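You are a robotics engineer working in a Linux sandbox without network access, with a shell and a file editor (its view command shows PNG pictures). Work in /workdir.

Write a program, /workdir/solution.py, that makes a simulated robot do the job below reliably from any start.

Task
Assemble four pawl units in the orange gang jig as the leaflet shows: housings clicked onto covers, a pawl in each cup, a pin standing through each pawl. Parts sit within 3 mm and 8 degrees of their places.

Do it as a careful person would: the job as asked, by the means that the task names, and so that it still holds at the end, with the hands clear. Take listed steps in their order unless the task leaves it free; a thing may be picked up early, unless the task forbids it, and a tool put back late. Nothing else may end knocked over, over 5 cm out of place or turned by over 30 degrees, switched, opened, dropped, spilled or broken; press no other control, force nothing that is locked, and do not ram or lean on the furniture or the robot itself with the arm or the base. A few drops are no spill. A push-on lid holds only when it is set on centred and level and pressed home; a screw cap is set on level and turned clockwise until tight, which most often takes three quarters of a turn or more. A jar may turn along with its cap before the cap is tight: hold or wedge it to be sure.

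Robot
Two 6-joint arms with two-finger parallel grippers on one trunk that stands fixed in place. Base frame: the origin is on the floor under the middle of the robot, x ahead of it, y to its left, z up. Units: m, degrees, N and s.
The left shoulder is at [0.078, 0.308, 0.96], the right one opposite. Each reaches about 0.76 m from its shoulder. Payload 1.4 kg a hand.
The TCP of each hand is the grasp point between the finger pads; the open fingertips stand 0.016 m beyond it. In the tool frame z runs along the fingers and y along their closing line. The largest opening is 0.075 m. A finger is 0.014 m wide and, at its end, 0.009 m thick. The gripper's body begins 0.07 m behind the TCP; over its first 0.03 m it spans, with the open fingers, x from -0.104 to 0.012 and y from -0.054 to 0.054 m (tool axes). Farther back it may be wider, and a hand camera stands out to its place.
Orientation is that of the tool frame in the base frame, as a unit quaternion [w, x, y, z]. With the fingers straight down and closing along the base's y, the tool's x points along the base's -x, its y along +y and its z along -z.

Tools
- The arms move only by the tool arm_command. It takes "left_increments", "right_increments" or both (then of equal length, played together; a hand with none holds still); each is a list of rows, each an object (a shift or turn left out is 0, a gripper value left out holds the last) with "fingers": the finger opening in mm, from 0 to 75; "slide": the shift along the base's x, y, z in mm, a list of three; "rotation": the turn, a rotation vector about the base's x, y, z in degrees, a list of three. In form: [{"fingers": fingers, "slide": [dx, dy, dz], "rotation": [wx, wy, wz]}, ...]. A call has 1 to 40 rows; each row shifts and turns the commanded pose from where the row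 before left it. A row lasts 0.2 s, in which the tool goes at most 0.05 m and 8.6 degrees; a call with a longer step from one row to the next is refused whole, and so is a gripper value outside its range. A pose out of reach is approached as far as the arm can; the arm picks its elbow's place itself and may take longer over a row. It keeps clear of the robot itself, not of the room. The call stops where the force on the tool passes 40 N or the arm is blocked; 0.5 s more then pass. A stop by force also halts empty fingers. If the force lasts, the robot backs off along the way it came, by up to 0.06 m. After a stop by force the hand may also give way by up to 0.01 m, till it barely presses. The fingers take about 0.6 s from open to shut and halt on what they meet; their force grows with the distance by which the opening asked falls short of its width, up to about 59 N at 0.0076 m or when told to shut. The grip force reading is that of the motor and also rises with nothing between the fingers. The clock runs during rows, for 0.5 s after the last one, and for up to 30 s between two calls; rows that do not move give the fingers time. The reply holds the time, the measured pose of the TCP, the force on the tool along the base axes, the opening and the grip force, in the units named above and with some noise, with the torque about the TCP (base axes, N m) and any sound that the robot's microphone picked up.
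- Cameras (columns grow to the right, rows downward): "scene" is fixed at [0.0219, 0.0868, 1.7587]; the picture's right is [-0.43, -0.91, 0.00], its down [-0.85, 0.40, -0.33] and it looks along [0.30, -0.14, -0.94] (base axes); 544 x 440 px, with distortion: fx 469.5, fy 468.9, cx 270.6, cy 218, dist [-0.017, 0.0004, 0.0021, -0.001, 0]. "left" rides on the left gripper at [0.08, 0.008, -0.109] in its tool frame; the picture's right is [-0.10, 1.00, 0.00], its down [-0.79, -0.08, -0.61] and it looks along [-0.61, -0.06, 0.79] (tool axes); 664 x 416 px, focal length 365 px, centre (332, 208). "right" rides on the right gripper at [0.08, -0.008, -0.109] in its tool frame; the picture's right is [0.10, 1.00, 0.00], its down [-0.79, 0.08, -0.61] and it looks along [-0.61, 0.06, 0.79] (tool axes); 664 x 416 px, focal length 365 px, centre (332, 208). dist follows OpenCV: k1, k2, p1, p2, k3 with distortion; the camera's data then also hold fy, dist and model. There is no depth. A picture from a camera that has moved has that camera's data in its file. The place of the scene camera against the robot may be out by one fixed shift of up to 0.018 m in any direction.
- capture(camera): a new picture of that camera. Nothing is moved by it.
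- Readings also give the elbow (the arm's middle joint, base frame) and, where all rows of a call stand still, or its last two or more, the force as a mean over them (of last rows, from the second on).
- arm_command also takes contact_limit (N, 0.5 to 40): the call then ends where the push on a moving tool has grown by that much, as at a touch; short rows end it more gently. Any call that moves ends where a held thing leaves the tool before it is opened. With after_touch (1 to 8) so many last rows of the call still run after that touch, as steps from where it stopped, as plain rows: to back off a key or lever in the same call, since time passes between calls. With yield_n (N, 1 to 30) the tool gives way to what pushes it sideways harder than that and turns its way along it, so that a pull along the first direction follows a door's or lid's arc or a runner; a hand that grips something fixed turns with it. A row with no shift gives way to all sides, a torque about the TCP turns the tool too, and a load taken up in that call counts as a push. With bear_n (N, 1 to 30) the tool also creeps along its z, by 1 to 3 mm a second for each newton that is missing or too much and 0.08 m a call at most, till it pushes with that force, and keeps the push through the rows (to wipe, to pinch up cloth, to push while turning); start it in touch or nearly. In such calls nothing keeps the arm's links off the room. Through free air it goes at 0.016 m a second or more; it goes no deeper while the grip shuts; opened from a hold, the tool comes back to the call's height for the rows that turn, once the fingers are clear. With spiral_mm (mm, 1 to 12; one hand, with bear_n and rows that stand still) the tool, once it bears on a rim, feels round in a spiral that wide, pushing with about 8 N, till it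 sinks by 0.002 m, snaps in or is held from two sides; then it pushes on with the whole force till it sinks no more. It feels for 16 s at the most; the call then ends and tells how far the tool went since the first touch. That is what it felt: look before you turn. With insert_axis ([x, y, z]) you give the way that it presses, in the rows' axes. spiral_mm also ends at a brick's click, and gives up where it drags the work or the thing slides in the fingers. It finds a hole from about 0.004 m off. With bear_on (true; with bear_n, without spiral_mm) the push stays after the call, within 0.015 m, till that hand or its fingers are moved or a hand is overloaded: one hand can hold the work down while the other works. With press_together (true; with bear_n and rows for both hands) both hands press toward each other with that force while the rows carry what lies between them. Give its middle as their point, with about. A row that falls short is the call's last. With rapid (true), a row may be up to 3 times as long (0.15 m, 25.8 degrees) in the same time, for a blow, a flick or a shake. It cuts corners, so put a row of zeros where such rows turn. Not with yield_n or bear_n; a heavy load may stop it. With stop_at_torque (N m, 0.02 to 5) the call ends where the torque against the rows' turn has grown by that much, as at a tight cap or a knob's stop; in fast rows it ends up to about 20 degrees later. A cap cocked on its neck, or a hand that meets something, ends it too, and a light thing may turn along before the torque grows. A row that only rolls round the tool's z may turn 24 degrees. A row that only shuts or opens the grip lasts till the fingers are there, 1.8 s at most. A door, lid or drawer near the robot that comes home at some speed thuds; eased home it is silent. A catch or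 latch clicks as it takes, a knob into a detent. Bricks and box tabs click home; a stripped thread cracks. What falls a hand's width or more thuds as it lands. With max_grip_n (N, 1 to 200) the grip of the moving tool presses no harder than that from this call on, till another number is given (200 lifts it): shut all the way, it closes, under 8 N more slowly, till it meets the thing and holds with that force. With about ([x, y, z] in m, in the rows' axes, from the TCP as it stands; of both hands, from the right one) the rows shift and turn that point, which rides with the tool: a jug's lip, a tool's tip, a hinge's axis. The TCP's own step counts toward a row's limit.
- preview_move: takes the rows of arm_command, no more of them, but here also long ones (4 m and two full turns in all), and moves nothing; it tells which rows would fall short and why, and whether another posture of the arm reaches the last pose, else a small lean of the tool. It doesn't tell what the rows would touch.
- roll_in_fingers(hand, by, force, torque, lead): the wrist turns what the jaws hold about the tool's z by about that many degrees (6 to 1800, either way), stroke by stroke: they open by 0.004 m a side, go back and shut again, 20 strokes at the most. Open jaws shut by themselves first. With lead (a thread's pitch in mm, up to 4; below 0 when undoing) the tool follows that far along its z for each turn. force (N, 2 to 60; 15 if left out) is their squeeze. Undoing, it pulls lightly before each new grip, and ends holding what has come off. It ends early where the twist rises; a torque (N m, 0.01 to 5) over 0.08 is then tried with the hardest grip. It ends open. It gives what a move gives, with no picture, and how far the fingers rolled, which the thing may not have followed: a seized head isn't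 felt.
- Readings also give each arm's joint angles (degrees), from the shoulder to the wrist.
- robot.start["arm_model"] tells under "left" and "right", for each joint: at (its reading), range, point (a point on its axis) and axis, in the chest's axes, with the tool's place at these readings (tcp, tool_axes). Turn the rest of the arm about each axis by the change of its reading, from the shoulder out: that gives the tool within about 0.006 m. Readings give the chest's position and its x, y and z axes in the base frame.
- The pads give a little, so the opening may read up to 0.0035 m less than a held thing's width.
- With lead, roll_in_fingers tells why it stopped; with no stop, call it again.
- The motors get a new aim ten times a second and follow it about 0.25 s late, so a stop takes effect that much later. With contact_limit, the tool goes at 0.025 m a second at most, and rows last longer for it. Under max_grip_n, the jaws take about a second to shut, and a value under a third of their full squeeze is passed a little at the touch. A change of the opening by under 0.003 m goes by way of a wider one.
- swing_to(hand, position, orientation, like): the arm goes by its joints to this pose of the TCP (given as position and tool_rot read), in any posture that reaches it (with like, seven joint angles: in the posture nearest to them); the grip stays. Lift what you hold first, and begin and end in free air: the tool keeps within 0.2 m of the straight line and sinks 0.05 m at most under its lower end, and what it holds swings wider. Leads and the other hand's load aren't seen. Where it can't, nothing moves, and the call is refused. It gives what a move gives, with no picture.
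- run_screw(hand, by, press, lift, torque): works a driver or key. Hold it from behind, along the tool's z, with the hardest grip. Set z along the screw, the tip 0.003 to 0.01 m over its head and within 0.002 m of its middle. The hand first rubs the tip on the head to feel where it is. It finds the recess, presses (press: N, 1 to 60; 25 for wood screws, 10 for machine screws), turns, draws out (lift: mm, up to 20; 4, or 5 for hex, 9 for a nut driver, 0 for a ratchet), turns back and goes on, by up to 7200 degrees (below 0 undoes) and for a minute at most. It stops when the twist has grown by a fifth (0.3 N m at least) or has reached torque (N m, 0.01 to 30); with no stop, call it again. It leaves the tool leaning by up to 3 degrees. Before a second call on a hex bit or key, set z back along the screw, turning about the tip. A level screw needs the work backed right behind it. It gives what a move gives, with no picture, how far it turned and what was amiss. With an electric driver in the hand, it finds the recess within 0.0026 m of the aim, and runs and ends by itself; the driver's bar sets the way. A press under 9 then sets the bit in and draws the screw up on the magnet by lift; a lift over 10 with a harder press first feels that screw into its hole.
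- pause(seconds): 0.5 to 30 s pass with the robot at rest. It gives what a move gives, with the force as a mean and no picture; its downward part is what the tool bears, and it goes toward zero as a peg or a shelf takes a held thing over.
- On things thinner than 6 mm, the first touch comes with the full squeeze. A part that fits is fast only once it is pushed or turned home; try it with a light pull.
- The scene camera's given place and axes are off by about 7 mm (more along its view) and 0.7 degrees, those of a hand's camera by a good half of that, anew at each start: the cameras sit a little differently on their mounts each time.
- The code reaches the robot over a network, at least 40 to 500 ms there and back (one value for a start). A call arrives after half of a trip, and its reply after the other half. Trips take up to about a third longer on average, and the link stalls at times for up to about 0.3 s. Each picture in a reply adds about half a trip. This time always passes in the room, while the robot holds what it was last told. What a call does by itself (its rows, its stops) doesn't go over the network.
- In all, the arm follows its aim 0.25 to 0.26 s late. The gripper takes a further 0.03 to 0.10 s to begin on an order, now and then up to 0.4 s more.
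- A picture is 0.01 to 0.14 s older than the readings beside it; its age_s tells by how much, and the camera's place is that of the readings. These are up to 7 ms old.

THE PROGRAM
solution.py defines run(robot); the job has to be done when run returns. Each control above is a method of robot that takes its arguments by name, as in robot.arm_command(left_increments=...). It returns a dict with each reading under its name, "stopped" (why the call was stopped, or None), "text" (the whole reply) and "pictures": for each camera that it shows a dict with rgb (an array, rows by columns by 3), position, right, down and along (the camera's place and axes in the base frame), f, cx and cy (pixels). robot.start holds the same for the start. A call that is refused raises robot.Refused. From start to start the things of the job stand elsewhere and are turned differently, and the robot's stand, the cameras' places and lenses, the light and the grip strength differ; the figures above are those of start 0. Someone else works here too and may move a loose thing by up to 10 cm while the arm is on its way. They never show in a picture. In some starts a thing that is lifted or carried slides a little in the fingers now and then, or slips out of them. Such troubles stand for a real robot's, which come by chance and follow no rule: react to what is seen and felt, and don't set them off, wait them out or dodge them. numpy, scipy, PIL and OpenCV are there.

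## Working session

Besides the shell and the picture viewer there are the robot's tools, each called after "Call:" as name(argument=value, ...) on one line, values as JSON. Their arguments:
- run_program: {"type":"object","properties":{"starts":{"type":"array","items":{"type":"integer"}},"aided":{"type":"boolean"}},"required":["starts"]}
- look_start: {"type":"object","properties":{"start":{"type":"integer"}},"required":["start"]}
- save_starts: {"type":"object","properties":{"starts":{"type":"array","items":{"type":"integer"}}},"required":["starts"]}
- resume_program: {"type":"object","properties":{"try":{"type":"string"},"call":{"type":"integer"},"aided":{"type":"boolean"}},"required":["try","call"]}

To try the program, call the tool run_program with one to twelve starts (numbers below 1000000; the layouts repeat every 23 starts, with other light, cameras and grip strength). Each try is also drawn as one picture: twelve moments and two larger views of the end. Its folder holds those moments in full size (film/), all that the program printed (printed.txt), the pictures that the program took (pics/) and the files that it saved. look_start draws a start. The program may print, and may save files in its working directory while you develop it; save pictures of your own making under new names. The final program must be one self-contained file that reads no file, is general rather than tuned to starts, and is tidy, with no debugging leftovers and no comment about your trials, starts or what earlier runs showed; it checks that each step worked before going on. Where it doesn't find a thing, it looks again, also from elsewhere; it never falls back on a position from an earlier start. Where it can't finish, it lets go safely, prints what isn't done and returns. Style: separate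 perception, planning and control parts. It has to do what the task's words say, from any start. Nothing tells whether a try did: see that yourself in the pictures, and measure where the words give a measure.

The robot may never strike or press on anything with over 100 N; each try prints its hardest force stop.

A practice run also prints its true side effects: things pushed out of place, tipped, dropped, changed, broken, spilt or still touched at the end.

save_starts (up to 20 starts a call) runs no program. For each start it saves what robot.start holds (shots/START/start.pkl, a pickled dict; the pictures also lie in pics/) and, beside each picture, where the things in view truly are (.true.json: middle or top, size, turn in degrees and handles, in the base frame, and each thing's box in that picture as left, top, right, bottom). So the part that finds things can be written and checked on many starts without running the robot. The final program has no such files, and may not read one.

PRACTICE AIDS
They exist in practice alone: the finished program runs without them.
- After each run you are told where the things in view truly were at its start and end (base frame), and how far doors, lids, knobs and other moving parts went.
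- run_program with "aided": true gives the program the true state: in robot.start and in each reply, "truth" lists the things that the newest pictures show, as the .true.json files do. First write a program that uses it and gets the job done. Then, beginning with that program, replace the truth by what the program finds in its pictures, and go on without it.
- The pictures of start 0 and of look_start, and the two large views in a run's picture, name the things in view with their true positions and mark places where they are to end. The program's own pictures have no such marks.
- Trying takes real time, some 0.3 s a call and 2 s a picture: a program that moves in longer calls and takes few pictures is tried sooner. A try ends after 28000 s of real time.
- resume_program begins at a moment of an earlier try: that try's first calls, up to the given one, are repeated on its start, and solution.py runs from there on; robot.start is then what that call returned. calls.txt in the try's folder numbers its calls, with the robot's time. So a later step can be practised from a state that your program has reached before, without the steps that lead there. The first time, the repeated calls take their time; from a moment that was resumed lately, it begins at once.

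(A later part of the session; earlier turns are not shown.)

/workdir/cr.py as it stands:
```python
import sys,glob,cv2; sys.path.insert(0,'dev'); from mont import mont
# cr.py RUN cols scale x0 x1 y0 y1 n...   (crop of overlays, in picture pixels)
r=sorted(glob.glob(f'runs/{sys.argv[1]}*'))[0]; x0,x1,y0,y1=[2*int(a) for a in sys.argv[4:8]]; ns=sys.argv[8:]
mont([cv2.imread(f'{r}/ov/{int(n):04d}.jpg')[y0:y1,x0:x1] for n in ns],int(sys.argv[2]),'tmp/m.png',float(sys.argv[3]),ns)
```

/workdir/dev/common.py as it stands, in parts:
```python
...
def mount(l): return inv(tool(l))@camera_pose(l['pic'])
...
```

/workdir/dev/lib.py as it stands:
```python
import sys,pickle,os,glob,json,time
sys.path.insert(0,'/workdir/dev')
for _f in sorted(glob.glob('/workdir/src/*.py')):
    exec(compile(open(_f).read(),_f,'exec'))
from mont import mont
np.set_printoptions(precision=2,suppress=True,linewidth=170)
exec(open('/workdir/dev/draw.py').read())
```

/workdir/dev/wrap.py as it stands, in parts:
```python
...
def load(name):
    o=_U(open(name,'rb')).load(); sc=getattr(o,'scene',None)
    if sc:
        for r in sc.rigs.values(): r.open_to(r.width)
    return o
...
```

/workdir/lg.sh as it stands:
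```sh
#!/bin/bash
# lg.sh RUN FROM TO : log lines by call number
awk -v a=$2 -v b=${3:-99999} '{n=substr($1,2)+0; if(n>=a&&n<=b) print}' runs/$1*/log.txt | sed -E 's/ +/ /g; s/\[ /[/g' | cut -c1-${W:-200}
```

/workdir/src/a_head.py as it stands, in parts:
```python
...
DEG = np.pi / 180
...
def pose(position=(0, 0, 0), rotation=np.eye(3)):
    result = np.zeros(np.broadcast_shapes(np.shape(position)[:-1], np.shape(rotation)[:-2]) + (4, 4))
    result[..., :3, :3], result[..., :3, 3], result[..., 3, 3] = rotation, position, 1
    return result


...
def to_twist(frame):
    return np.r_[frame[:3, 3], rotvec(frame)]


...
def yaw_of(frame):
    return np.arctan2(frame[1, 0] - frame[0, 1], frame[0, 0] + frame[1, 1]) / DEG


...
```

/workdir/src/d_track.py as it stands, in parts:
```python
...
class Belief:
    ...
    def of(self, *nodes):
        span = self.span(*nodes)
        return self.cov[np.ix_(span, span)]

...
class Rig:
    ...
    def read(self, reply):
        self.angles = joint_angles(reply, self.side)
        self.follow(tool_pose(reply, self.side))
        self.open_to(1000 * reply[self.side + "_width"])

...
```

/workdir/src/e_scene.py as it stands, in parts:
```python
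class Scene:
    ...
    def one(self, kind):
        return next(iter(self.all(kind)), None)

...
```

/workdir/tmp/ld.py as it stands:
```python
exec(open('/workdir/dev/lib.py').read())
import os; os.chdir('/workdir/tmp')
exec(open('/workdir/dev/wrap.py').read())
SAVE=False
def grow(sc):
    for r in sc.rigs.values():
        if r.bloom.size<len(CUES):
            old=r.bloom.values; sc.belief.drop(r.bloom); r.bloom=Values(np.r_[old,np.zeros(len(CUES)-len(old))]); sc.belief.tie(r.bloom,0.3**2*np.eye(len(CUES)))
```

View /workdir/runs/037_start101/film.png

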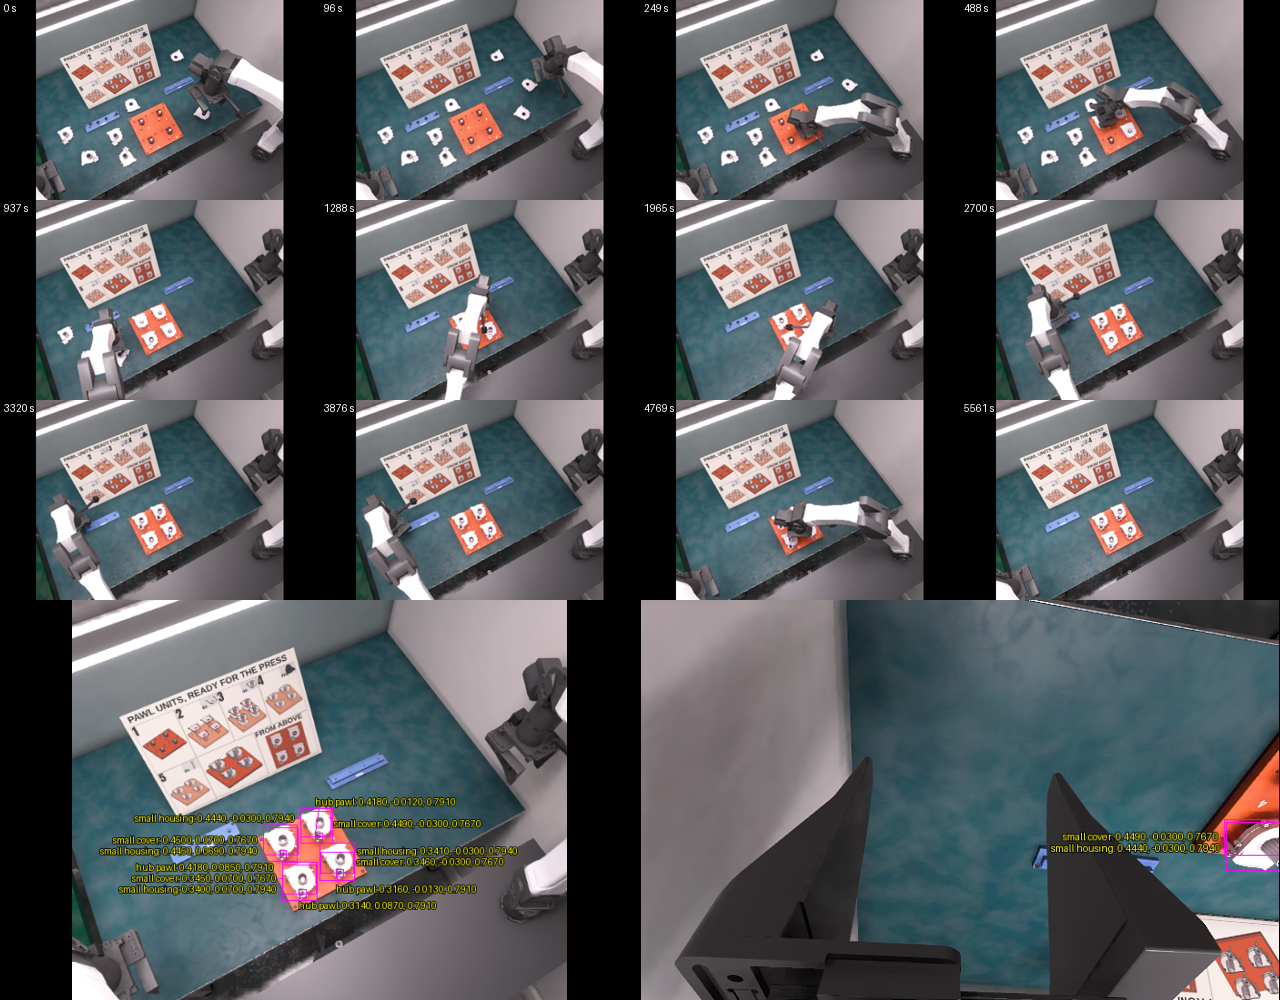

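```bash
cd /workdir && cat > tmp/rw.py <<'EOF'
import pickle,sys,numpy as np
np.set_printoptions(precision=1,suppress=True,linewidth=200)
f=open(f'/workdir/runs/{sys.argv[1]}/raw.pkl','rb'); a=[int(x) for x in sys.argv[2:]]
while True:
    try: r=pickle.load(f)
    except EOFError: break
    if any(lo<=r['n']<=hi for lo,hi in zip(a[::2],a[1::2])):
        print(r['n'],r['side'][0],r['rows'],'aim',r['aim'][:3,3],'read-aim',(r['read']-r['aim'])[:3,3],'q',np.degrees(r['q']),'q-qc',np.degrees(r['q']-r['qc']),'F',r['F'],'T',r['T'])
EOF
python3 tmp/rw.py 037_start101 30 37 383 390 1118 1138 1690 1698; grep TEXT runs/037_start101/log.txt | grep -v snap | cut -c1-700
```

```text
30 r 18 aim [ 279.9 -439.9  979.9] read-aim [-0.   0.6 -1.9] q [-27.7   5.3  99.5  74.7  90.2 -27.4] q-qc [ 0.3  0.   0.4 -0.4  0.3  0.1] F [-1.6, 0.2, -0.1] T [0.06, -0.02, 0.05]
31 l 21 aim [517.   91.8 821.3] read-aim [-0.3  0.8  3. ] q [ 15.3  57.   58.9  64.7  76.8 102.9] q-qc [-0.  -0.5  0.1  0.3  0.3 -0. ] F [-2.8, 0.7, 0.6] T [0.04, 0.0, -0.05]
32 l 4 aim [553.7  77.4 801.5] read-aim [-4.8  1.4 -7.2] q [ 15.9  78.   24.4  80.1  77.1 103.4] q-qc [-0.1  1.8 -1.9  1.8 -0.2 -0.2] F [7.1, -1.5, -0.7] T [0.03, 0.05, 0.01]
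34 l 5 aim [545.6  79.9 783.2] read-aim [-0.5  0.5 -3.7] q [ 15.9  80.1  23.5  80.4  77.2 103.5] q-qc [-0.   1.  -1.2  0.6 -0.   0. ] F [4.3, -1.5, -1.2] T [0.02, 0.05, 0.01]
35 l 9 aim [543.5  85.5 823.9] read-aim [ 2.5 -0.8  0.5] q [ 15.4  77.   19.5  86.4  77.2 103. ] q-qc [ 0.   1.2 -2.6  0.9  0.   0. ] F [1.8, -0.9, 0.0] T [0.01, -0.01, 0.0]
37 l 19 aim [242.6 429.1 981.4] read-aim [ 7.1 -2.5  5.2] q [-27.6   2.4 101.6  80.2  91.3 -27.7] q-qc [ 0.7  0.3 -1.7  0.5 -0.8  0.9] F [3.5, 1.1, 1.2] T [0.03, 0.01, 0.01]
383 l 1 aim [446.9  82.  833. ] read-aim [ 4.1 -4.9  8.1] q [  35.6   54.9   56.8   79.9   91.3 -103.5] q-qc [-0.   2.3 -6.1  4.5 -0.6  0.1] F [0.2, -0.2, 0.1] T [0.03, -0.03, -0.04]
384 l 1 aim [444.9  81.4 830.8] read-aim [ 4.5 -3.4  8.6] q [  35.5   56.8   53.7   82.8   90.9 -103.7] q-qc [-0.1  2.1 -5.8  4.3 -0.4 -0. ] F [-1.7, 2.3, -0.7] T [0.02, -0.02, -0.04]
385 l 1 aim [448.4  81.5 833.6] read-aim [ 3.8 -4.   8.4] q [  35.4   58.3   50.4   85.1   91.  -103.8] q-qc [-0.1  2.3 -6.3  4.5 -0.7 -0.1] F [-7.8, 5.2, -0.7] T [-0.03, -0.02, 0.02]
386 l 1 aim [450.5  81.  836.2] read-aim [ 4.6 -4.2  7.5] q [  35.2   60.1   46.7   87.5   91.  -103.9] q-qc [-0.2  2.7 -6.9  4.6 -0.7  0. ] F [-6.3, 4.6, 0.1] T [0.0, -0.06, -0.01]
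388 l 4 aim [455.2  76.8 844.2] read-aim [-0.1  0.2 -0.3] q [  35.2   59.9   47.    87.4   91.  -103.9] q-qc [-0.   0.  -0.   0.  -0.1 -0.1] F [0.4, 0.8, 0.1] T [-0.01, -0.01, 0.03]
390 l 4 aim [470.2  65.8 855.4] read-aim [-2.7  2.3 -5.6] q [  35.1   58.1   48.3   83.1   90.7 -104.1] q-qc [-0.1  0.3  0.8 -0.1 -0.2 -0.1] F [0.0, -1.2, -0.9] T [-0.01, 0.01, 0.0]
1118 l 1 aim [556.4 298.9 769.8] read-aim [-1.5  1.3 -2.8] q [  0.6  61.6  59.1  50.2  83.4 -33.4] q-qc [-0.2 -0.2  1.  -0.7 -0.2 -0.2] F [1.9, 0.4, -0.2] T [0.02, 0.02, 0.01]
1119 l 1 aim [556.5 299.2 769.2] read-aim [-1.6  1.  -2.4] q [  0.5  61.7  59.1  50.3  83.4 -33.4] q-qc [-0.2 -0.1  0.8 -0.5 -0.2 -0.2] F [-0.9, -0.5, 0.3] T [0.01, 0.03, 0.02]
1120 l 1 aim [556.6 299.2 769. ] read-aim [-1.6  1.  -2.2] q [  0.5  61.7  59.   50.3  83.3 -33.4] q-qc [-0.2 -0.1  0.8 -0.5 -0.2 -0.3] F [-1.0, -0.8, 1.1] T [0.04, 0.01, 0.0]
1121 l 1 aim [556.9 299.2 769. ] read-aim [-1.3 -0.  -2.2] q [  0.6  61.6  59.3  49.9  83.4 -33.4] q-qc [-0.  -0.3  1.1 -0.9 -0.2 -0.2] F [6.8, 1.0, -1.7] T [0.04, 0.03, -0.04]
1124 l 5 aim [557.4 299.6 774. ] read-aim [-0.7 -0.1 -1.9] q [  0.6  61.4  58.5  50.9  83.4 -33.4] q-qc [-0.   0.1  0.3 -0.2 -0.2 -0.3] F [-1.8, -1.4, -1.0] T [0.0, 0.0, -0.03]
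1125 l 9 aim [558.8 298.5 819. ] read-aim [-2.2  0.8 -6.9] q [  0.7  59.   53.6  58.4  83.4 -33.4] q-qc [-0.1  0.7  0.3 -0.2 -0.2 -0.3] F [1.1, 0.1, -0.3] T [0.01, -0.01, -0.02]
1126 l 5 aim [558.  299.6 800.2] read-aim [-0.3  0.3  0.7] q [  0.7  60.8  52.8  59.8  80.7 -48.2] q-qc [ 0.1 -0.5  0.7 -0.5  0.5  0.2] F [1.0, 1.1, 0.6] T [0.03, -0.02, -0.02]
1127 l 5 aim [558.3 299.3 803. ] read-aim [-1.1  1.  -1.9] q [  0.6  60.8  52.8  60.   80.8 -48.1] q-qc [-0.1  0.1  0.2 -0.1  0.1 -0.1] F [1.7, 0.1, 0.8] T [0.0, 0.0, -0.02]
1129 l 5 aim [558.1 299.2 803.1] read-aim [-1.4  0.9 -2.6] q [  0.7  60.9  52.6  60.1  80.8 -48.1] q-qc [-0.1  0.2  0.2 -0.1  0.1 -0.1] F [-1.5, 0.2, -1.0] T [-0.01, 0.01, -0.01]
1130 l 9 aim [558.8 299.4 847.3] read-aim [-2.4  1.2 -8.6] q [  0.6  59.5  46.6  67.8  80.7 -48.2] q-qc [-0.1  0.6  0.9 -0.6  0.  -0.2] F [0.5, -0.2, -0.4] T [0.02, -0.01, -0.01]
1131 l 22 aim [559.7 297.5 816.3] read-aim [-2.9 -1.1 -4.2] q [ 0.1 69.5 33.4 75.1 99.8 44.8] q-qc [ 0.  -1.7  4.3 -2.5 -0.3 -0.3] F [-2.3, 1.0, 0.0] T [0.0, 0.02, -0.04]
1132 l 5 aim [556.9 295.9 813.8] read-aim [-1.3 -0.4 -2.1] q [ 0.2 68.6 35.3 74.  99.7 44.8] q-qc [ 0.  -1.2  2.9 -1.8 -0.  -0.1] F [-1.2, 0.4, -0.2] T [0.0, 0.03, -0.02]
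1134 l 21 aim [564.4 289.7 817.3] read-aim [-0.9  2.1 -5. ] q [  2.9  72.6  27.4  77.1  85.8 -42.1] q-qc [-0.2  0.9 -0.7  0.3  0.3  0.2] F [6.3, -0.5, 0.3] T [0.03, 0.11, 0.04]
1137 l 5 aim [522.9 295.1 793.4] read-aim [ 6.3 -0.6  4.2] q [ 2.  40.8 92.9 22.2 94.   1.2] q-qc [ 0.1  0.2 -1.2  0.2  0.  -0. ] F [-1.0, -0.1, -1.0] T [-0.03, -0.01, -0.04]
1138 l 9 aim [531.8 294.2 844.5] read-aim [6.8 0.2 1.1] q [ 1.9 37.2 87.2 30.3 94.   1.4] q-qc [-0.1  1.  -1.8  0.4 -0.   0.2] F [0.4, 0.5, -1.0] T [0.0, -0.02, 0.01]
1690 l 1 aim [560.4 298.6 789.5] read-aim [ 4.2 -1.6  6.6] q [-15.8  81.9  29.7  86.2  20.4 -98.8] q-qc [ 0.1  0.5 -2.2  0.9 -1.   0.9] F [-1.5, -1.2, 1.8] T [0.21, -0.02, 0.0]
1691 l 1 aim [561.1 298.3 790.8] read-aim [ 3.6 -0.9  3.6] q [-15.9  84.5  24.9  89.5  20.4 -99.8] q-qc [ 0.   4.3 -8.9  5.7 -1.  -0.1] F [4.5, 2.7, -0.7] T [-0.01, 0.07, -0.02]
1692 l 1 aim [560.4 298.5 789.1] read-aim [ 4.4 -1.1  5.6] q [ -15.9   84.2   25.6   89.1   20.4 -100.2] q-qc [ 0.   2.2 -5.2  2.8 -1.1  0.5] F [3.0, 2.1, 0.1] T [0.29, 0.01, 0.04]
1694 l 5 aim [560.9 296.4 792.8] read-aim [-0.9  0.1  2.6] q [ -16.    80.8   32.5   86.3   20.4 -101.4] q-qc [-0.  -1.1  1.5 -0.5  0.2 -0.2] F [-3.3, -2.4, 1.7] T [-0.01, -0.02, 0.0]
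1695 l 9 aim [577.  301.2 834. ] read-aim [-1.6  0.  -3. ] q [ -16.    74.9   35.2   83.    20.4 -102.5] q-qc [ 0.  -0.2  1.  -0.5  0.3 -0.3] F [2.0, 1.1, 0.3] T [-0.02, -0.01, -0.03]
1696 l 15 aim [558.9 296.6 790.7] read-aim [-1.2  1.4 -2.6] q [ -2.4  48.2  81.5  29.3  72.7 -38.6] q-qc [-0.1  0.5 -0.5  0.7  0.1 -0.4] F [2.1, -0.1, -0.3] T [-0.02, -0.03, -0.01]
1697 l 5 aim [553.5 297.1 783. ] read-aim [-0.3  0.5  2.1] q [ -2.5  48.   82.6  29.1  72.6 -38.6] q-qc [ 0.1 -0.1 -0.5  0.8  0.4  0.1] F [0.8, 0.8, -0.3] T [-0.01, -0.01, 0.0]
[36 134s] TEXT stopped in row 22 (left hand): the arm was blocked; the commanded pose is now the measured one | left joints allow a turn about the tool's z of: [150.0, -90.0] / stops so far: 1 / stopped in row 22 (left hand): the arm was blocked; the commanded pose is now the measured one
[387 782s] TEXT None | left hand out of reach, approached as far as the arm can: row 1 (row 1: joint 4 at its end (1 is at the shoulder); short by 0.003 m and 1.0 degrees) / left joints allow a turn about the tool's z of: [10.0, 0.0] / stops so far: 1
[1123 2626s] TEXT stopped in row 5 (left hand): the force on the tool passed its limit at 40 N (the readings are from after the stop); the commanded pose is now the measured one | left joints allow a turn about the tool's z of: [80.0, -150.0] / stops so far: 2, the hardest at 40 N / stopped in row 5 (left hand): the force on the tool passed its limit at 40 N (the readings are from after the stop); the commanded pose is now the measured one
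[1136 2672s] TEXT stopped in row 13 (left hand): the arm was blocked; the commanded pose is now the measured one | left joints allow a turn about the tool's z of: [120.0, -120.0] / stops so far: 3, the hardest at 40 N / stopped in row 13 (left hand): the arm was blocked; the commanded pose is now the measured one
[1693 3824s] TEXT None | left hand out of reach, approached as far as the arm can: row 1 (row 1: joint 4 at its end (1 is at the shoulder); short by 0.003 m and 1.0 degrees) / left joints allow a turn about the tool's z of: [10.0, 0.0] / stops so far: 3, the hardest at 40 N
```

```bash
cd /workdir && python3 cr.py 037_start101 2 0.55 0 664 0 330 29 33 138 141
```

```text
(no output)
```

View /workdir/tmp/m.png

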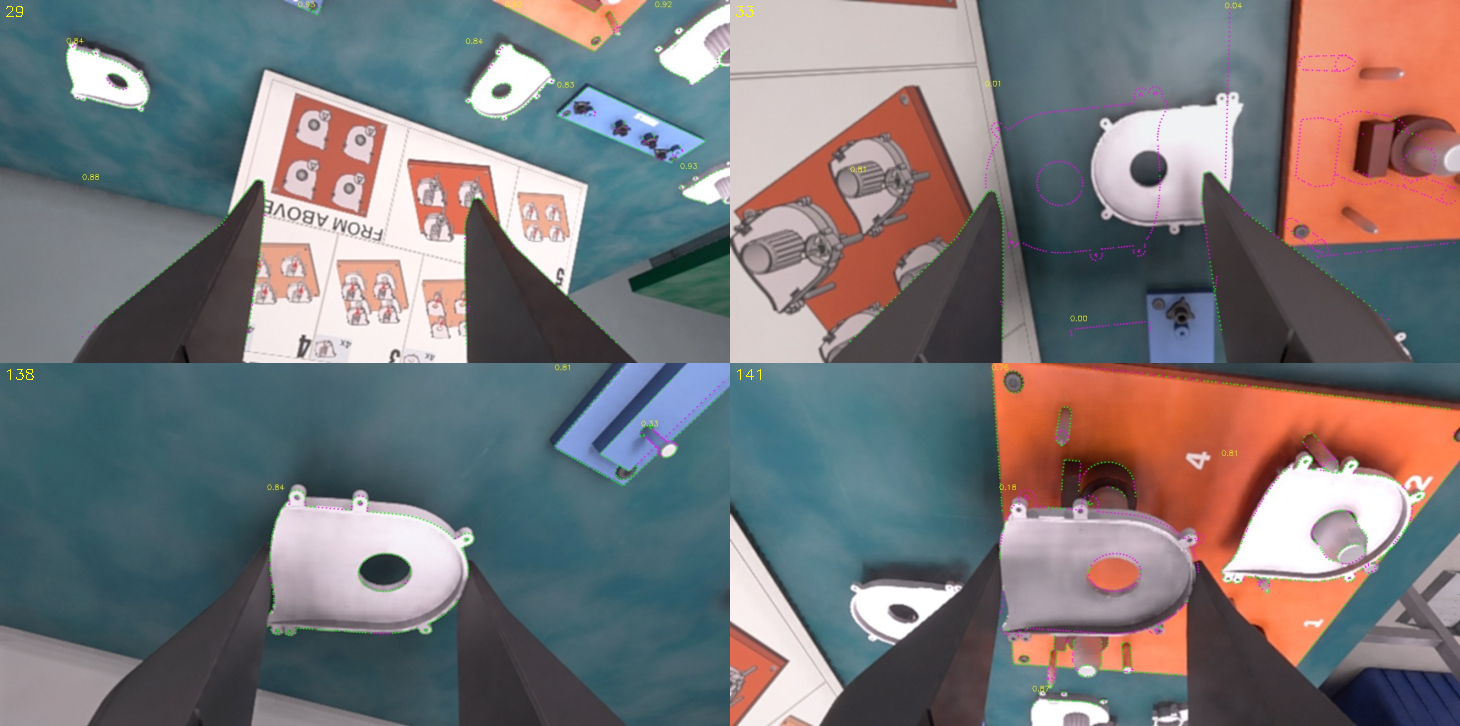

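```bash
cd /workdir && W=230 ./lg.sh 037_start101 0 19 | grep -v "creep\|fingers\|adopt"; sed -n '31,38p;1131,1138p' runs/037_start101/calls.txt | cut -c1-200; cat > tmp/m3.py <<'EOF'
exec(open('/workdir/tmp/ld.py').read())
for f in ('ck29','ck36','state'):
    J=load(f'/workdir/runs/037_start101/{f}.pkl'); sc=J.scene
    for side,r in sc.rigs.items():
        print(f,side,'off',r.errors.values[0]/DEG,'sag',r.errors.values[1]/DEG,'table',r.table.values,'hand',to_twist(r.mount@r.hand.pose)*[1,1,1,57,57,57])
        print('   sd',np.sqrt(np.diag(sc.belief.of(r.errors)))[:12]/DEG,'lag',J.lookout.arms[side].lag.terms[:3],J.lookout.arms[side].lag.terms[3:12]/DEG)
    print(sc.one('jig').pose[:3,3],yaw_of(sc.one('jig').pose))
EOF
export OMP_NUM_THREADS=1 OPENBLAS_NUM_THREADS=1; python3 tmp/m3.py
```

```text
[1 0s] look left 0.9s shift [3.3 0.56] han0.90/697
[2 0s] look right 1.0s shift [4.5 0.48] han0.89/694 hou0.32/270
[3 24s] move r [270. -427.6 240. ] by 263.7 err [1.15 0.56 -1.06] rot [-0.11 0.02 -0.02] F [1.3, -0.2, -0.4] w 74.8
[4 26s] move l [296. 384.1 207.6] by 97.2 err [-2.74 1.7 -0.53] rot [0.04 0.04 -0.2 ] F [-0.1, 0.5, 0.8] w 75.0
[5 26s] look left 0.5s shift [7.66 1.71] han0.89/691 cov0.82/219 hou0.71/567 hou0.81/591 jig0.89/504 hou0.65/462
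[6 36s] move l [260.4 64.3 196.9] by 329.2 err [-0.74 -1.64 -1.52] rot [-0.08 0.3 0.02] F [-0.5, 1.6, -1.4] w 75.0
[7 36s] look left 0.7s shift [9.96 0.59] han0.89/691 cov0.86/216 hou0.68/468 hou0.77/579 jig0.87/1965 rac0.91/216 cov0.85/177 hou0.60/231
[8 43s] move l [400.5 124.3 196.7] by 163.0 err [-1.69 0.85 1.74] rot [0.13 0.19 -0.01] F [-1.1, 0.3, 0.8] w 75.0
[9 43s] look left 0.5s shift [3.24 0.62] han0.88/697 cov0.83/258 hou0.79/396 jig0.86/1359 rac0.78/363 hou0.78/759 hou0.75/471
[10 52s] move l [420.3 384.3 196.7] by 260.4 err [1.57 -1.15 -1.32] rot [0.14 0.04 0.36] F [1.5, 0.0, -0.1] w 75.0
[11 52s] look left 0.3s shift [1.2 0.26] han0.87/694 cov0.87/189 hou0.80/522 hou0.72/705 hou0.69/561 str0.84/438
[12 57s] move l [468.3 337.7 268.8] by 96.8 err [1.81 1.59 -3.23] rot [-0.02 0.5 0.04] F [-0.8, 0.0, -2.3] w 75.0
[13 57s] look left 0.2s shift [0.76 0.21] han0.89/692 cov0.88/249 hou0.69/600 str0.86/546
[14 64s] move l [476.8 117.2 268.9] by 222.5 err [-0.43 -0.5 -1.61] rot [0.23 0.22 -0.23] F [-1.6, 1.1, -0.9] w 75.0
[15 64s] look left 0.3s shift [0.75 0.32] han0.87/695 cov0.88/339 jig0.91/285 rac0.85/546 str0.86/153
[16 69s] move l [439.1 132.3 266.2] by 40.0 err [0.92 -1.22 -0.59] rot [-0.26 -0.37 0.05] F [0.6, 0.3, -0.6] w 75.0
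[17 73s] move l [270. 425.1 240. ] by 340.6 err [-0.47 0.19 0.57] rot [-0.04 -0.2 0.03] F [0.9, -0.2, -0.2] w 75.0
[18 75s] move r [297.6 -384.4 210.4] by 76.4 err [-1.12 0.79 0.76] rot [0.13 0.22 -0.43] F [-1.7, -0.7, -0.2] w 74.8
[19 75s] look right 0.3s shift [0.94 0.27] han0.91/689 jig0.89/579 rac0.87/228 cov0.91/372 cov0.85/303
31 120.5 s arm_command
32 122.4 s arm_command
33 122.7 s capture
34 125.3 s arm_command
35 128.1 s arm_command
36 134.2 s arm_command
37 139.4 s arm_command
38 142.8 s arm_command
1131 2654.3 s arm_command
1132 2657.3 s arm_command
1133 2658.5 s capture
1134 2665.4 s arm_command
1135 2666.5 s capture
1136 2672.3 s arm_command
1137 2674.9 s arm_command
1138 2678.5 s arm_command
ck29 left off [ 1.74 -0.2  -0.56 -4.15 -2.45  2.05] sag [ 0.    0.04 -0.06  0.16 -0.02  0.  ] table [739.98] hand [-0.43  1.58 -1.78  0.45  0.23 -0.07]
   sd [0.13 0.41 1.14 0.59 0.09 0.13 0.3  0.04 0.22 0.24 0.3  0.3 ] lag [ 0.17 -0.07  0.1 ] [-0.02 -0.01  0.01  0.19  0.17  0.22  0.12  0.27  0.28]
ck29 right off [-2.92 -0.83 -0.25  1.44 -0.37 -3.49] sag [0.   0.03 0.03 0.25 0.   0.  ] table [743.51] hand [-1.79  1.4  -3.32  0.49  0.12  0.3 ]
   sd [0.12 0.4  1.09 0.48 0.09 0.14 0.3  0.04 0.19 0.2  0.3  0.3 ] lag [-0.07 -0.25  0.01] [ 0.01 -0.09  0.09  0.18  0.17  0.24  0.19  0.26  0.16]
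[398.89   1.91   0.12] -2.555050303118671
ck36 left off [ 1.74 -0.2  -0.57 -4.15 -2.47  2.02] sag [ 0.    0.04 -0.06  0.15 -0.02  0.  ] table [739.98] hand [-0.42  1.6  -1.79  0.47  0.22 -0.05]
   sd [0.13 0.41 1.14 0.59 0.09 0.13 0.3  0.04 0.22 0.24 0.3  0.3 ] lag [ 0.28 -0.01  0.22] [-0.03 -0.08  0.01  0.16  0.19  0.27  0.08  0.25  0.26]
ck36 right off [-2.92 -0.83 -0.25  1.44 -0.37 -3.49] sag [0.   0.03 0.03 0.25 0.   0.  ] table [743.52] hand [-1.79  1.4  -3.32  0.49  0.12  0.3 ]
   sd [0.12 0.4  1.09 0.48 0.09 0.14 0.3  0.04 0.19 0.2  0.3  0.3 ] lag [ 0.04 -0.3   0.09] [ 0.01 -0.08  0.07  0.18  0.18  0.21  0.17  0.25  0.15]
[398.9    1.88   0.12] -2.556845031914947
state left off [ 1.69  0.26 -1.57 -4.56 -2.39  1.95] sag [0.   0.01 0.24 0.48 0.83 0.  ] table [736.54] hand [-0.1   1.66 -2.36  0.43  0.19 -0.02]
   sd [0.02 0.1  0.12 0.06 0.02 0.02 0.3  0.01 0.03 0.05 0.16 0.3 ] lag [ 0.15 -0.39 -0.43] [-0.09 -0.12  0.05  0.17  0.12  0.2   0.1   0.35  0.24]
state right off [-2.93 -1.02 -0.07  1.05 -0.27 -3.41] sag [ 0.    0.06  0.08  0.47  1.55 -0.  ] table [740.35] hand [-1.49  1.37 -3.83  0.54  0.06  0.38]
   sd [0.02 0.11 0.16 0.07 0.02 0.03 0.3  0.01 0.03 0.06 0.17 0.3 ] lag [-0.19 -0.94  2.48] [ 0.33 -0.13  0.12  0.16  0.2   0.19  0.18  0.26  0.28]
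[399.18   0.8    0.59] -2.609542943678005
```

```bash
cd /workdir && grep -l "was blocked" runs/03*/log.txt runs/02*/log.txt 2>/dev/null; W=200 ./lg.sh 037_start101 690 2060 | grep -v "look\|move \|creep\|fingers\|adopt\|tip \[[-0-9. ]*\] [0-9]" | uniq | head -150
```

```text
runs/037_start101/log.txt
[694 1366s] SEARCHED pawl [557. 175. 10.] ['[563.8 191.2 15.2] yaw -12.5 tilt 0.5', '[565.7 235.1 15.5] yaw -52.9 tilt 0.1', '[561.1 135.5 7.4] yaw 20.9 tilt 0.4', '[579.3 271.5 7.3] yaw -94.6 tilt 0.
[694 1366s] GRIP pawl [561.1 135.5 7.4] yaw 20.9 tilt 0.4 left True w 8 tip [0. 0. 5.7] roll 0 goal [324.8 70.9 48.3] yaw -2.6 tilt 0.3 lean 0 0
[738 1483s] GRIPPED w 6.2 [0.1 0.2 -1. 0.7 -0.7 23.9]
[740 1490s] PICKED pawl w 6.2 inhand [0.1 0.3 -1. 0.7 -0.8 23.8]
[767 1550s] DOWN [-1. -0.7 -0.3] yaw 0.6 tilt 4.0 inhand [0.1 0. 24.1] w 6.1
[775 1577s] EXAMINED pawl [-0.7 -0.5 -0.8] yaw -13.3 tilt 2.1 [0.83 303.38] at [320. -30.] hyaw 1.3 shank False
[775 1577s] TWIST 2
[775 1577s] TWISTING 13.3 right tip [0. 0. 6.8] lean 2
[789 1634s] carried [0.3 -0.8 0.2 0.6 0. -0.1]
[796 1659s] EXAMINED pawl [-0.5 -0.5 -0.6] yaw -10.7 tilt 1.3 [0.91 314.94] at [320. -30.] hyaw 1.3 shank False
[796 1659s] TWIST 2
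[796 1659s] TWISTING 10.7 right tip [0. 0. 6.8] lean 1
[814 1723s] carried [0.1 -0.6 -0. 0.5 0.2 0.1]
[821 1751s] EXAMINED pawl [0.3 0.2 -0.7] yaw 8.9 tilt 0.3 [0.95 314.58] at [319. -30.] hyaw 2.6 shank False
[821 1751s] TWIST 2
[821 1751s] TWISTING -8.9 right tip [0. 0. 6.8] lean 0
[835 1809s] carried [-0.7 -0.2 0.1 -0.1 0.1 0.2]
[842 1832s] EXAMINED pawl [-1. 0.4 -0.7] yaw -4.5 tilt 0.4 [0.9 313.22] at [320. -30.] hyaw 1.8 shank False
[842 1832s] TWIST 2
[842 1832s] TWISTING 4.5 right tip [0. 0. 6.8] lean 0
[855 1884s] carried [-0.1 -0.1 -1.1 0.3 -0.1 -0.2]
[862 1906s] EXAMINED pawl [-0.6 0.5 -0.6] yaw 5.3 tilt 1.2 [0.93 320.5 ] at [319. -31.] hyaw 2.9 shank False
[862 1906s] TWIST 2
[862 1906s] TWISTING -5.3 left tip [0. 0. 6.8] lean 1
[909 2022s] carried [0.1 0.1 -1.4 0.2 -0.4 -0.1]
[916 2050s] EXAMINED pawl [-1.4 0.1 -0.8] yaw -6.7 tilt 1.1 [0.93 295.46] at [320. -30.] hyaw 2.1 shank False
[916 2050s] TWIST 2
[916 2050s] TWISTING 6.7 left tip [0. 0. 6.8] lean 1
[962 2165s] carried [0.1 -0.5 -1.1 0.5 -0.5 -0.3]
[969 2185s] EXAMINED pawl [-0.3 1. -0.8] yaw -6.1 tilt 0.7 [0.88 306.42] at [320. -29.] hyaw 1.3 shank False
[969 2185s] TWIST 2
[969 2185s] TWISTING 6.1 left tip [0. 0. 6.8] lean 1
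[996 2259s] carried [-0.1 -5.1 -3.1 1.7 -0.7 -0.4]
[1003 2289s] EXAMINED pawl [0.8 -0.5 -0.6] yaw -13.4 tilt 0.4 [0.93 324.36] at [321. -29.] hyaw -0.3 shank False
[1003 2289s] GRIP pawl [563.3 191.4 15.4] yaw -12.7 tilt 0.7 left True w 8 tip [0.2 -0.2 5.7] roll 0 goal [424.2 -33.3 48.9] yaw -2.7 tilt 0.2 lean 15 16
[1017 2343s] GRIPPED w 6.8 [0.5 0.1 -0.6 0.2 -1.2 -0.1]
[1019 2349s] PICKED pawl w 6.8 inhand [0.6 0. -0.6 0.2 -1.3 -0.1]
[1042 2402s] DOWN [0.7 0.1 0.4] yaw -0.7 tilt 2.5 inhand [1.7 -0. 23.2] w 6.8
[1050 2432s] EXAMINED pawl [0.9 0.3 -0.7] yaw -1.5 tilt 0.8 [0.93 304.91] at [426. -32.] hyaw -3.1 shank False
[1050 2432s] GRIP pawl [565.5 235.1 15.5] yaw -52.7 tilt 0.1 left True w 8 tip [0.1 0.1 5.7] roll 0 goal [324.7 71. 49.4] yaw -2.6 tilt 0.3 lean 8 8
[1062 2474s] GRIPPED w 6.6 [0.1 -0.1 1.2 -0.3 -0.7 -3.1]
[1064 2479s] PICKED pawl w 6.6 inhand [0.1 -0. 1.2 -0.3 -0.6 -3.2]
[1099 2555s] DOWN [-0.4 0.2 0.4] yaw 1.9 tilt 6.4 inhand [1.2 0.2 21.9] w 6.6
[1107 2580s] EXAMINED pawl [0.5 0.5 -0.6] yaw -2.0 tilt 0.5 [0.91 314.11] at [429. 65.] hyaw 2.6 shank False
[1107 2580s] GRIP pawl [579. 271.1 7.4] yaw -95.0 tilt 0.1 left True w 8 tip [-0. -0.1 6.7] roll 0 goal [324.8 70.9 49.4] yaw -2.6 tilt 0.3 lean 16 16
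[1123 2626s] TEXT stopped in row 5 (left hand): the force on the tool passed its limit at 40 N (the readings are from after the stop); the commanded pose is now the measured one | left joints allow a 
[1123 2626s] TROUBLE the arm was stopped: stopped in row 5 (left hand): the force on the tool passed its limit at 40 N (the readings are from after the stop); the commanded pose is now the measured on
[1125 2632s] GRIP pawl [579. 271.2 7.4] yaw -95.1 tilt 0.1 left True w 8 tip [-0.1 -0.1 6.7] roll 0 goal [324.7 70.9 49.4] yaw -2.6 tilt 0.3 lean 16 16
[1128 2639s] LOSE pawl [578.8 269.35 12.12]
[1128 2639s] TROUBLE a pawl is not where it was
[1136 2672s] TEXT stopped in row 13 (left hand): the arm was blocked; the commanded pose is now the measured one | left joints allow a turn about the tool's z of: [120.0, -120.0] / stops so far: 3, th
[1136 2672s] TROUBLE the arm was stopped: stopped in row 13 (left hand): the arm was blocked; the commanded pose is now the measured one
[1145 2700s] SEARCHED pawl [561. 147. 10.] []
[1151 2726s] SEARCHED pawl [563. 191. 9.] ['[583.5 272.1 7.6] yaw -99.6 tilt 0.1']
[1151 2726s] GRIP pawl [583.5 272.1 7.6] yaw -99.6 tilt 0.1 left True w 8 tip [0. 0. 5.7] roll 0 goal [324.8 70.9 48.7] yaw -2.6 tilt 0.3 lean 0 0
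[1499 3418s] LOSE pawl [583.61 270.45 11.85]
[1508 3452s] SEARCHED pawl [584. 270. 12.] ['[583.7 272.3 7.3] yaw -99.9 tilt 0.6']
[1508 3452s] GRIP pawl [583.7 272.3 7.3] yaw -99.9 tilt 0.6 left True w 8 tip [2.5 2.5 6.5] roll 0 goal [324.7 71. 50.3] yaw -2.6 tilt 0.3 lean 32 32
[1693 3824s] TEXT None | left hand out of reach, approached as far as the arm can: row 1 (row 1: joint 4 at its end (1 is at the shoulder); short by 0.003 m and 1.0 degrees) / left joints allow a turn
[1693 3824s] TROUBLE the arm was stopped: out of reach
[1695 3830s] GRIP pawl [583.6 272.3 7.4] yaw -99.8 tilt 0.8 left True w 8 tip [1.7 3. 6.5] roll 0 goal [324.7 70.9 50.3] yaw -2.6 tilt 0.3 lean 31 32
[1698 3844s] LOSE pawl [583.28 270.43 12.15]
[1698 3844s] TROUBLE a pawl is not where it was
[1707 3874s] SEARCHED pawl [583. 270. 12.] ['[577.5 281.8 7.2] yaw -102.2 tilt 0.4']
[1707 3874s] GRIP pawl [577.5 281.8 7.2] yaw -102.2 tilt 0.4 left False w 8 tip [-0.2 0.4 4.7] roll 0 goal [310.1 172.5 0. ] yaw 150.0 tilt 0.0 lean 16 16
[1906 4284s] GRIPPED w 6.4 [2.7 0.5 1. 1.2 0.1 4.4]
[1908 4290s] PICKED pawl w 6.4 inhand [2.8 0.5 1. 1.3 -0.2 4.6]
[1933 4345s] DOWN [2.1 -0.4 1.8] yaw 0.8 tilt 0.9 inhand [-1.1 -0. 20.8] w 6.4
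[1935 4353s] LOSE pawl [306.94 174.89 6.51]
[1943 4379s] SEARCHED pawl [307. 175. 7.] ['[308.3 172.7 0.2] yaw 152.0 tilt 1.7']
[1943 4379s] GRIP pawl [308.3 172.7 0.2] yaw 152.0 tilt 1.7 left True w 8 tip [0. 0. 5.7] roll 0 goal [324.6 70.8 48.7] yaw -2.6 tilt 0.3 lean 2 0
[1955 4418s] GRIPPED w 6.3 [1.3 0.1 0.6 0.1 -0.2 2.5]
[1957 4423s] PICKED pawl w 6.3 inhand [1.4 0.1 0.6 0.1 -0.4 2.5]
[1972 4463s] DOWN [-0.5 0.4 -1.1] yaw 0.2 tilt 1.4 inhand [-1.3 0. 22.4] w 6.3
[1980 4497s] EXAMINED pawl [-0.7 -0.1 -0.7] yaw -1.0 tilt 0.5 [0.95 320.53] at [324. 71.] hyaw 0.1 shank False
[1980 4497s] GRIP pin [546.4 -160.6 7.6] yaw -2.6 tilt 0.4 right True w 5 tip [-0.3 0.5 19.5] roll 0 goal [425.5 -32.2 40.9] yaw -4.2 tilt 0.3 lean 8 8
[2012 4589s] GRIPPED w 3.7 [-0.7 0.2 0.5 1.1 0.4 0.5]
[2014 4595s] PICKED pin w 3.7 inhand [-0.7 0.2 0.4 1.1 0.5 0.5]
[2033 4645s] DOWN [0.5 0.1 0.6] yaw -0.6 tilt 3.2 inhand [3.7 0.6 36.1] w 3.7
[2033 4645s] REST [0.2 -0. 5.6] -> [0.2 -0. 5.6]
[2047 4677s] DOWN [0.4 -0. -0.7] yaw -0.6 tilt 6.4 inhand [3.7 0.6 36.1] w 3.7
[2047 4677s] REST [-0.3 -0.5 -6.2] -> [-0.3 -0.5 -6.2]
[2055 4710s] EXAMINED pin [0.5 0.6 -0.1] yaw -0.5 tilt 1.5 [0.8 79.44] at [321. -29.] hyaw False shank True
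[2055 4710s] EXAMINED pawl [0.7 0.4 -0.6] yaw -14.2 tilt 0.5 [0.81 303.45] at [321. -29.] hyaw 0.1 shank False
[2055 4710s] TWIST 2
[2055 4710s] TWISTING 14.2 right tip [0. 0. 6.8] lean 1
```

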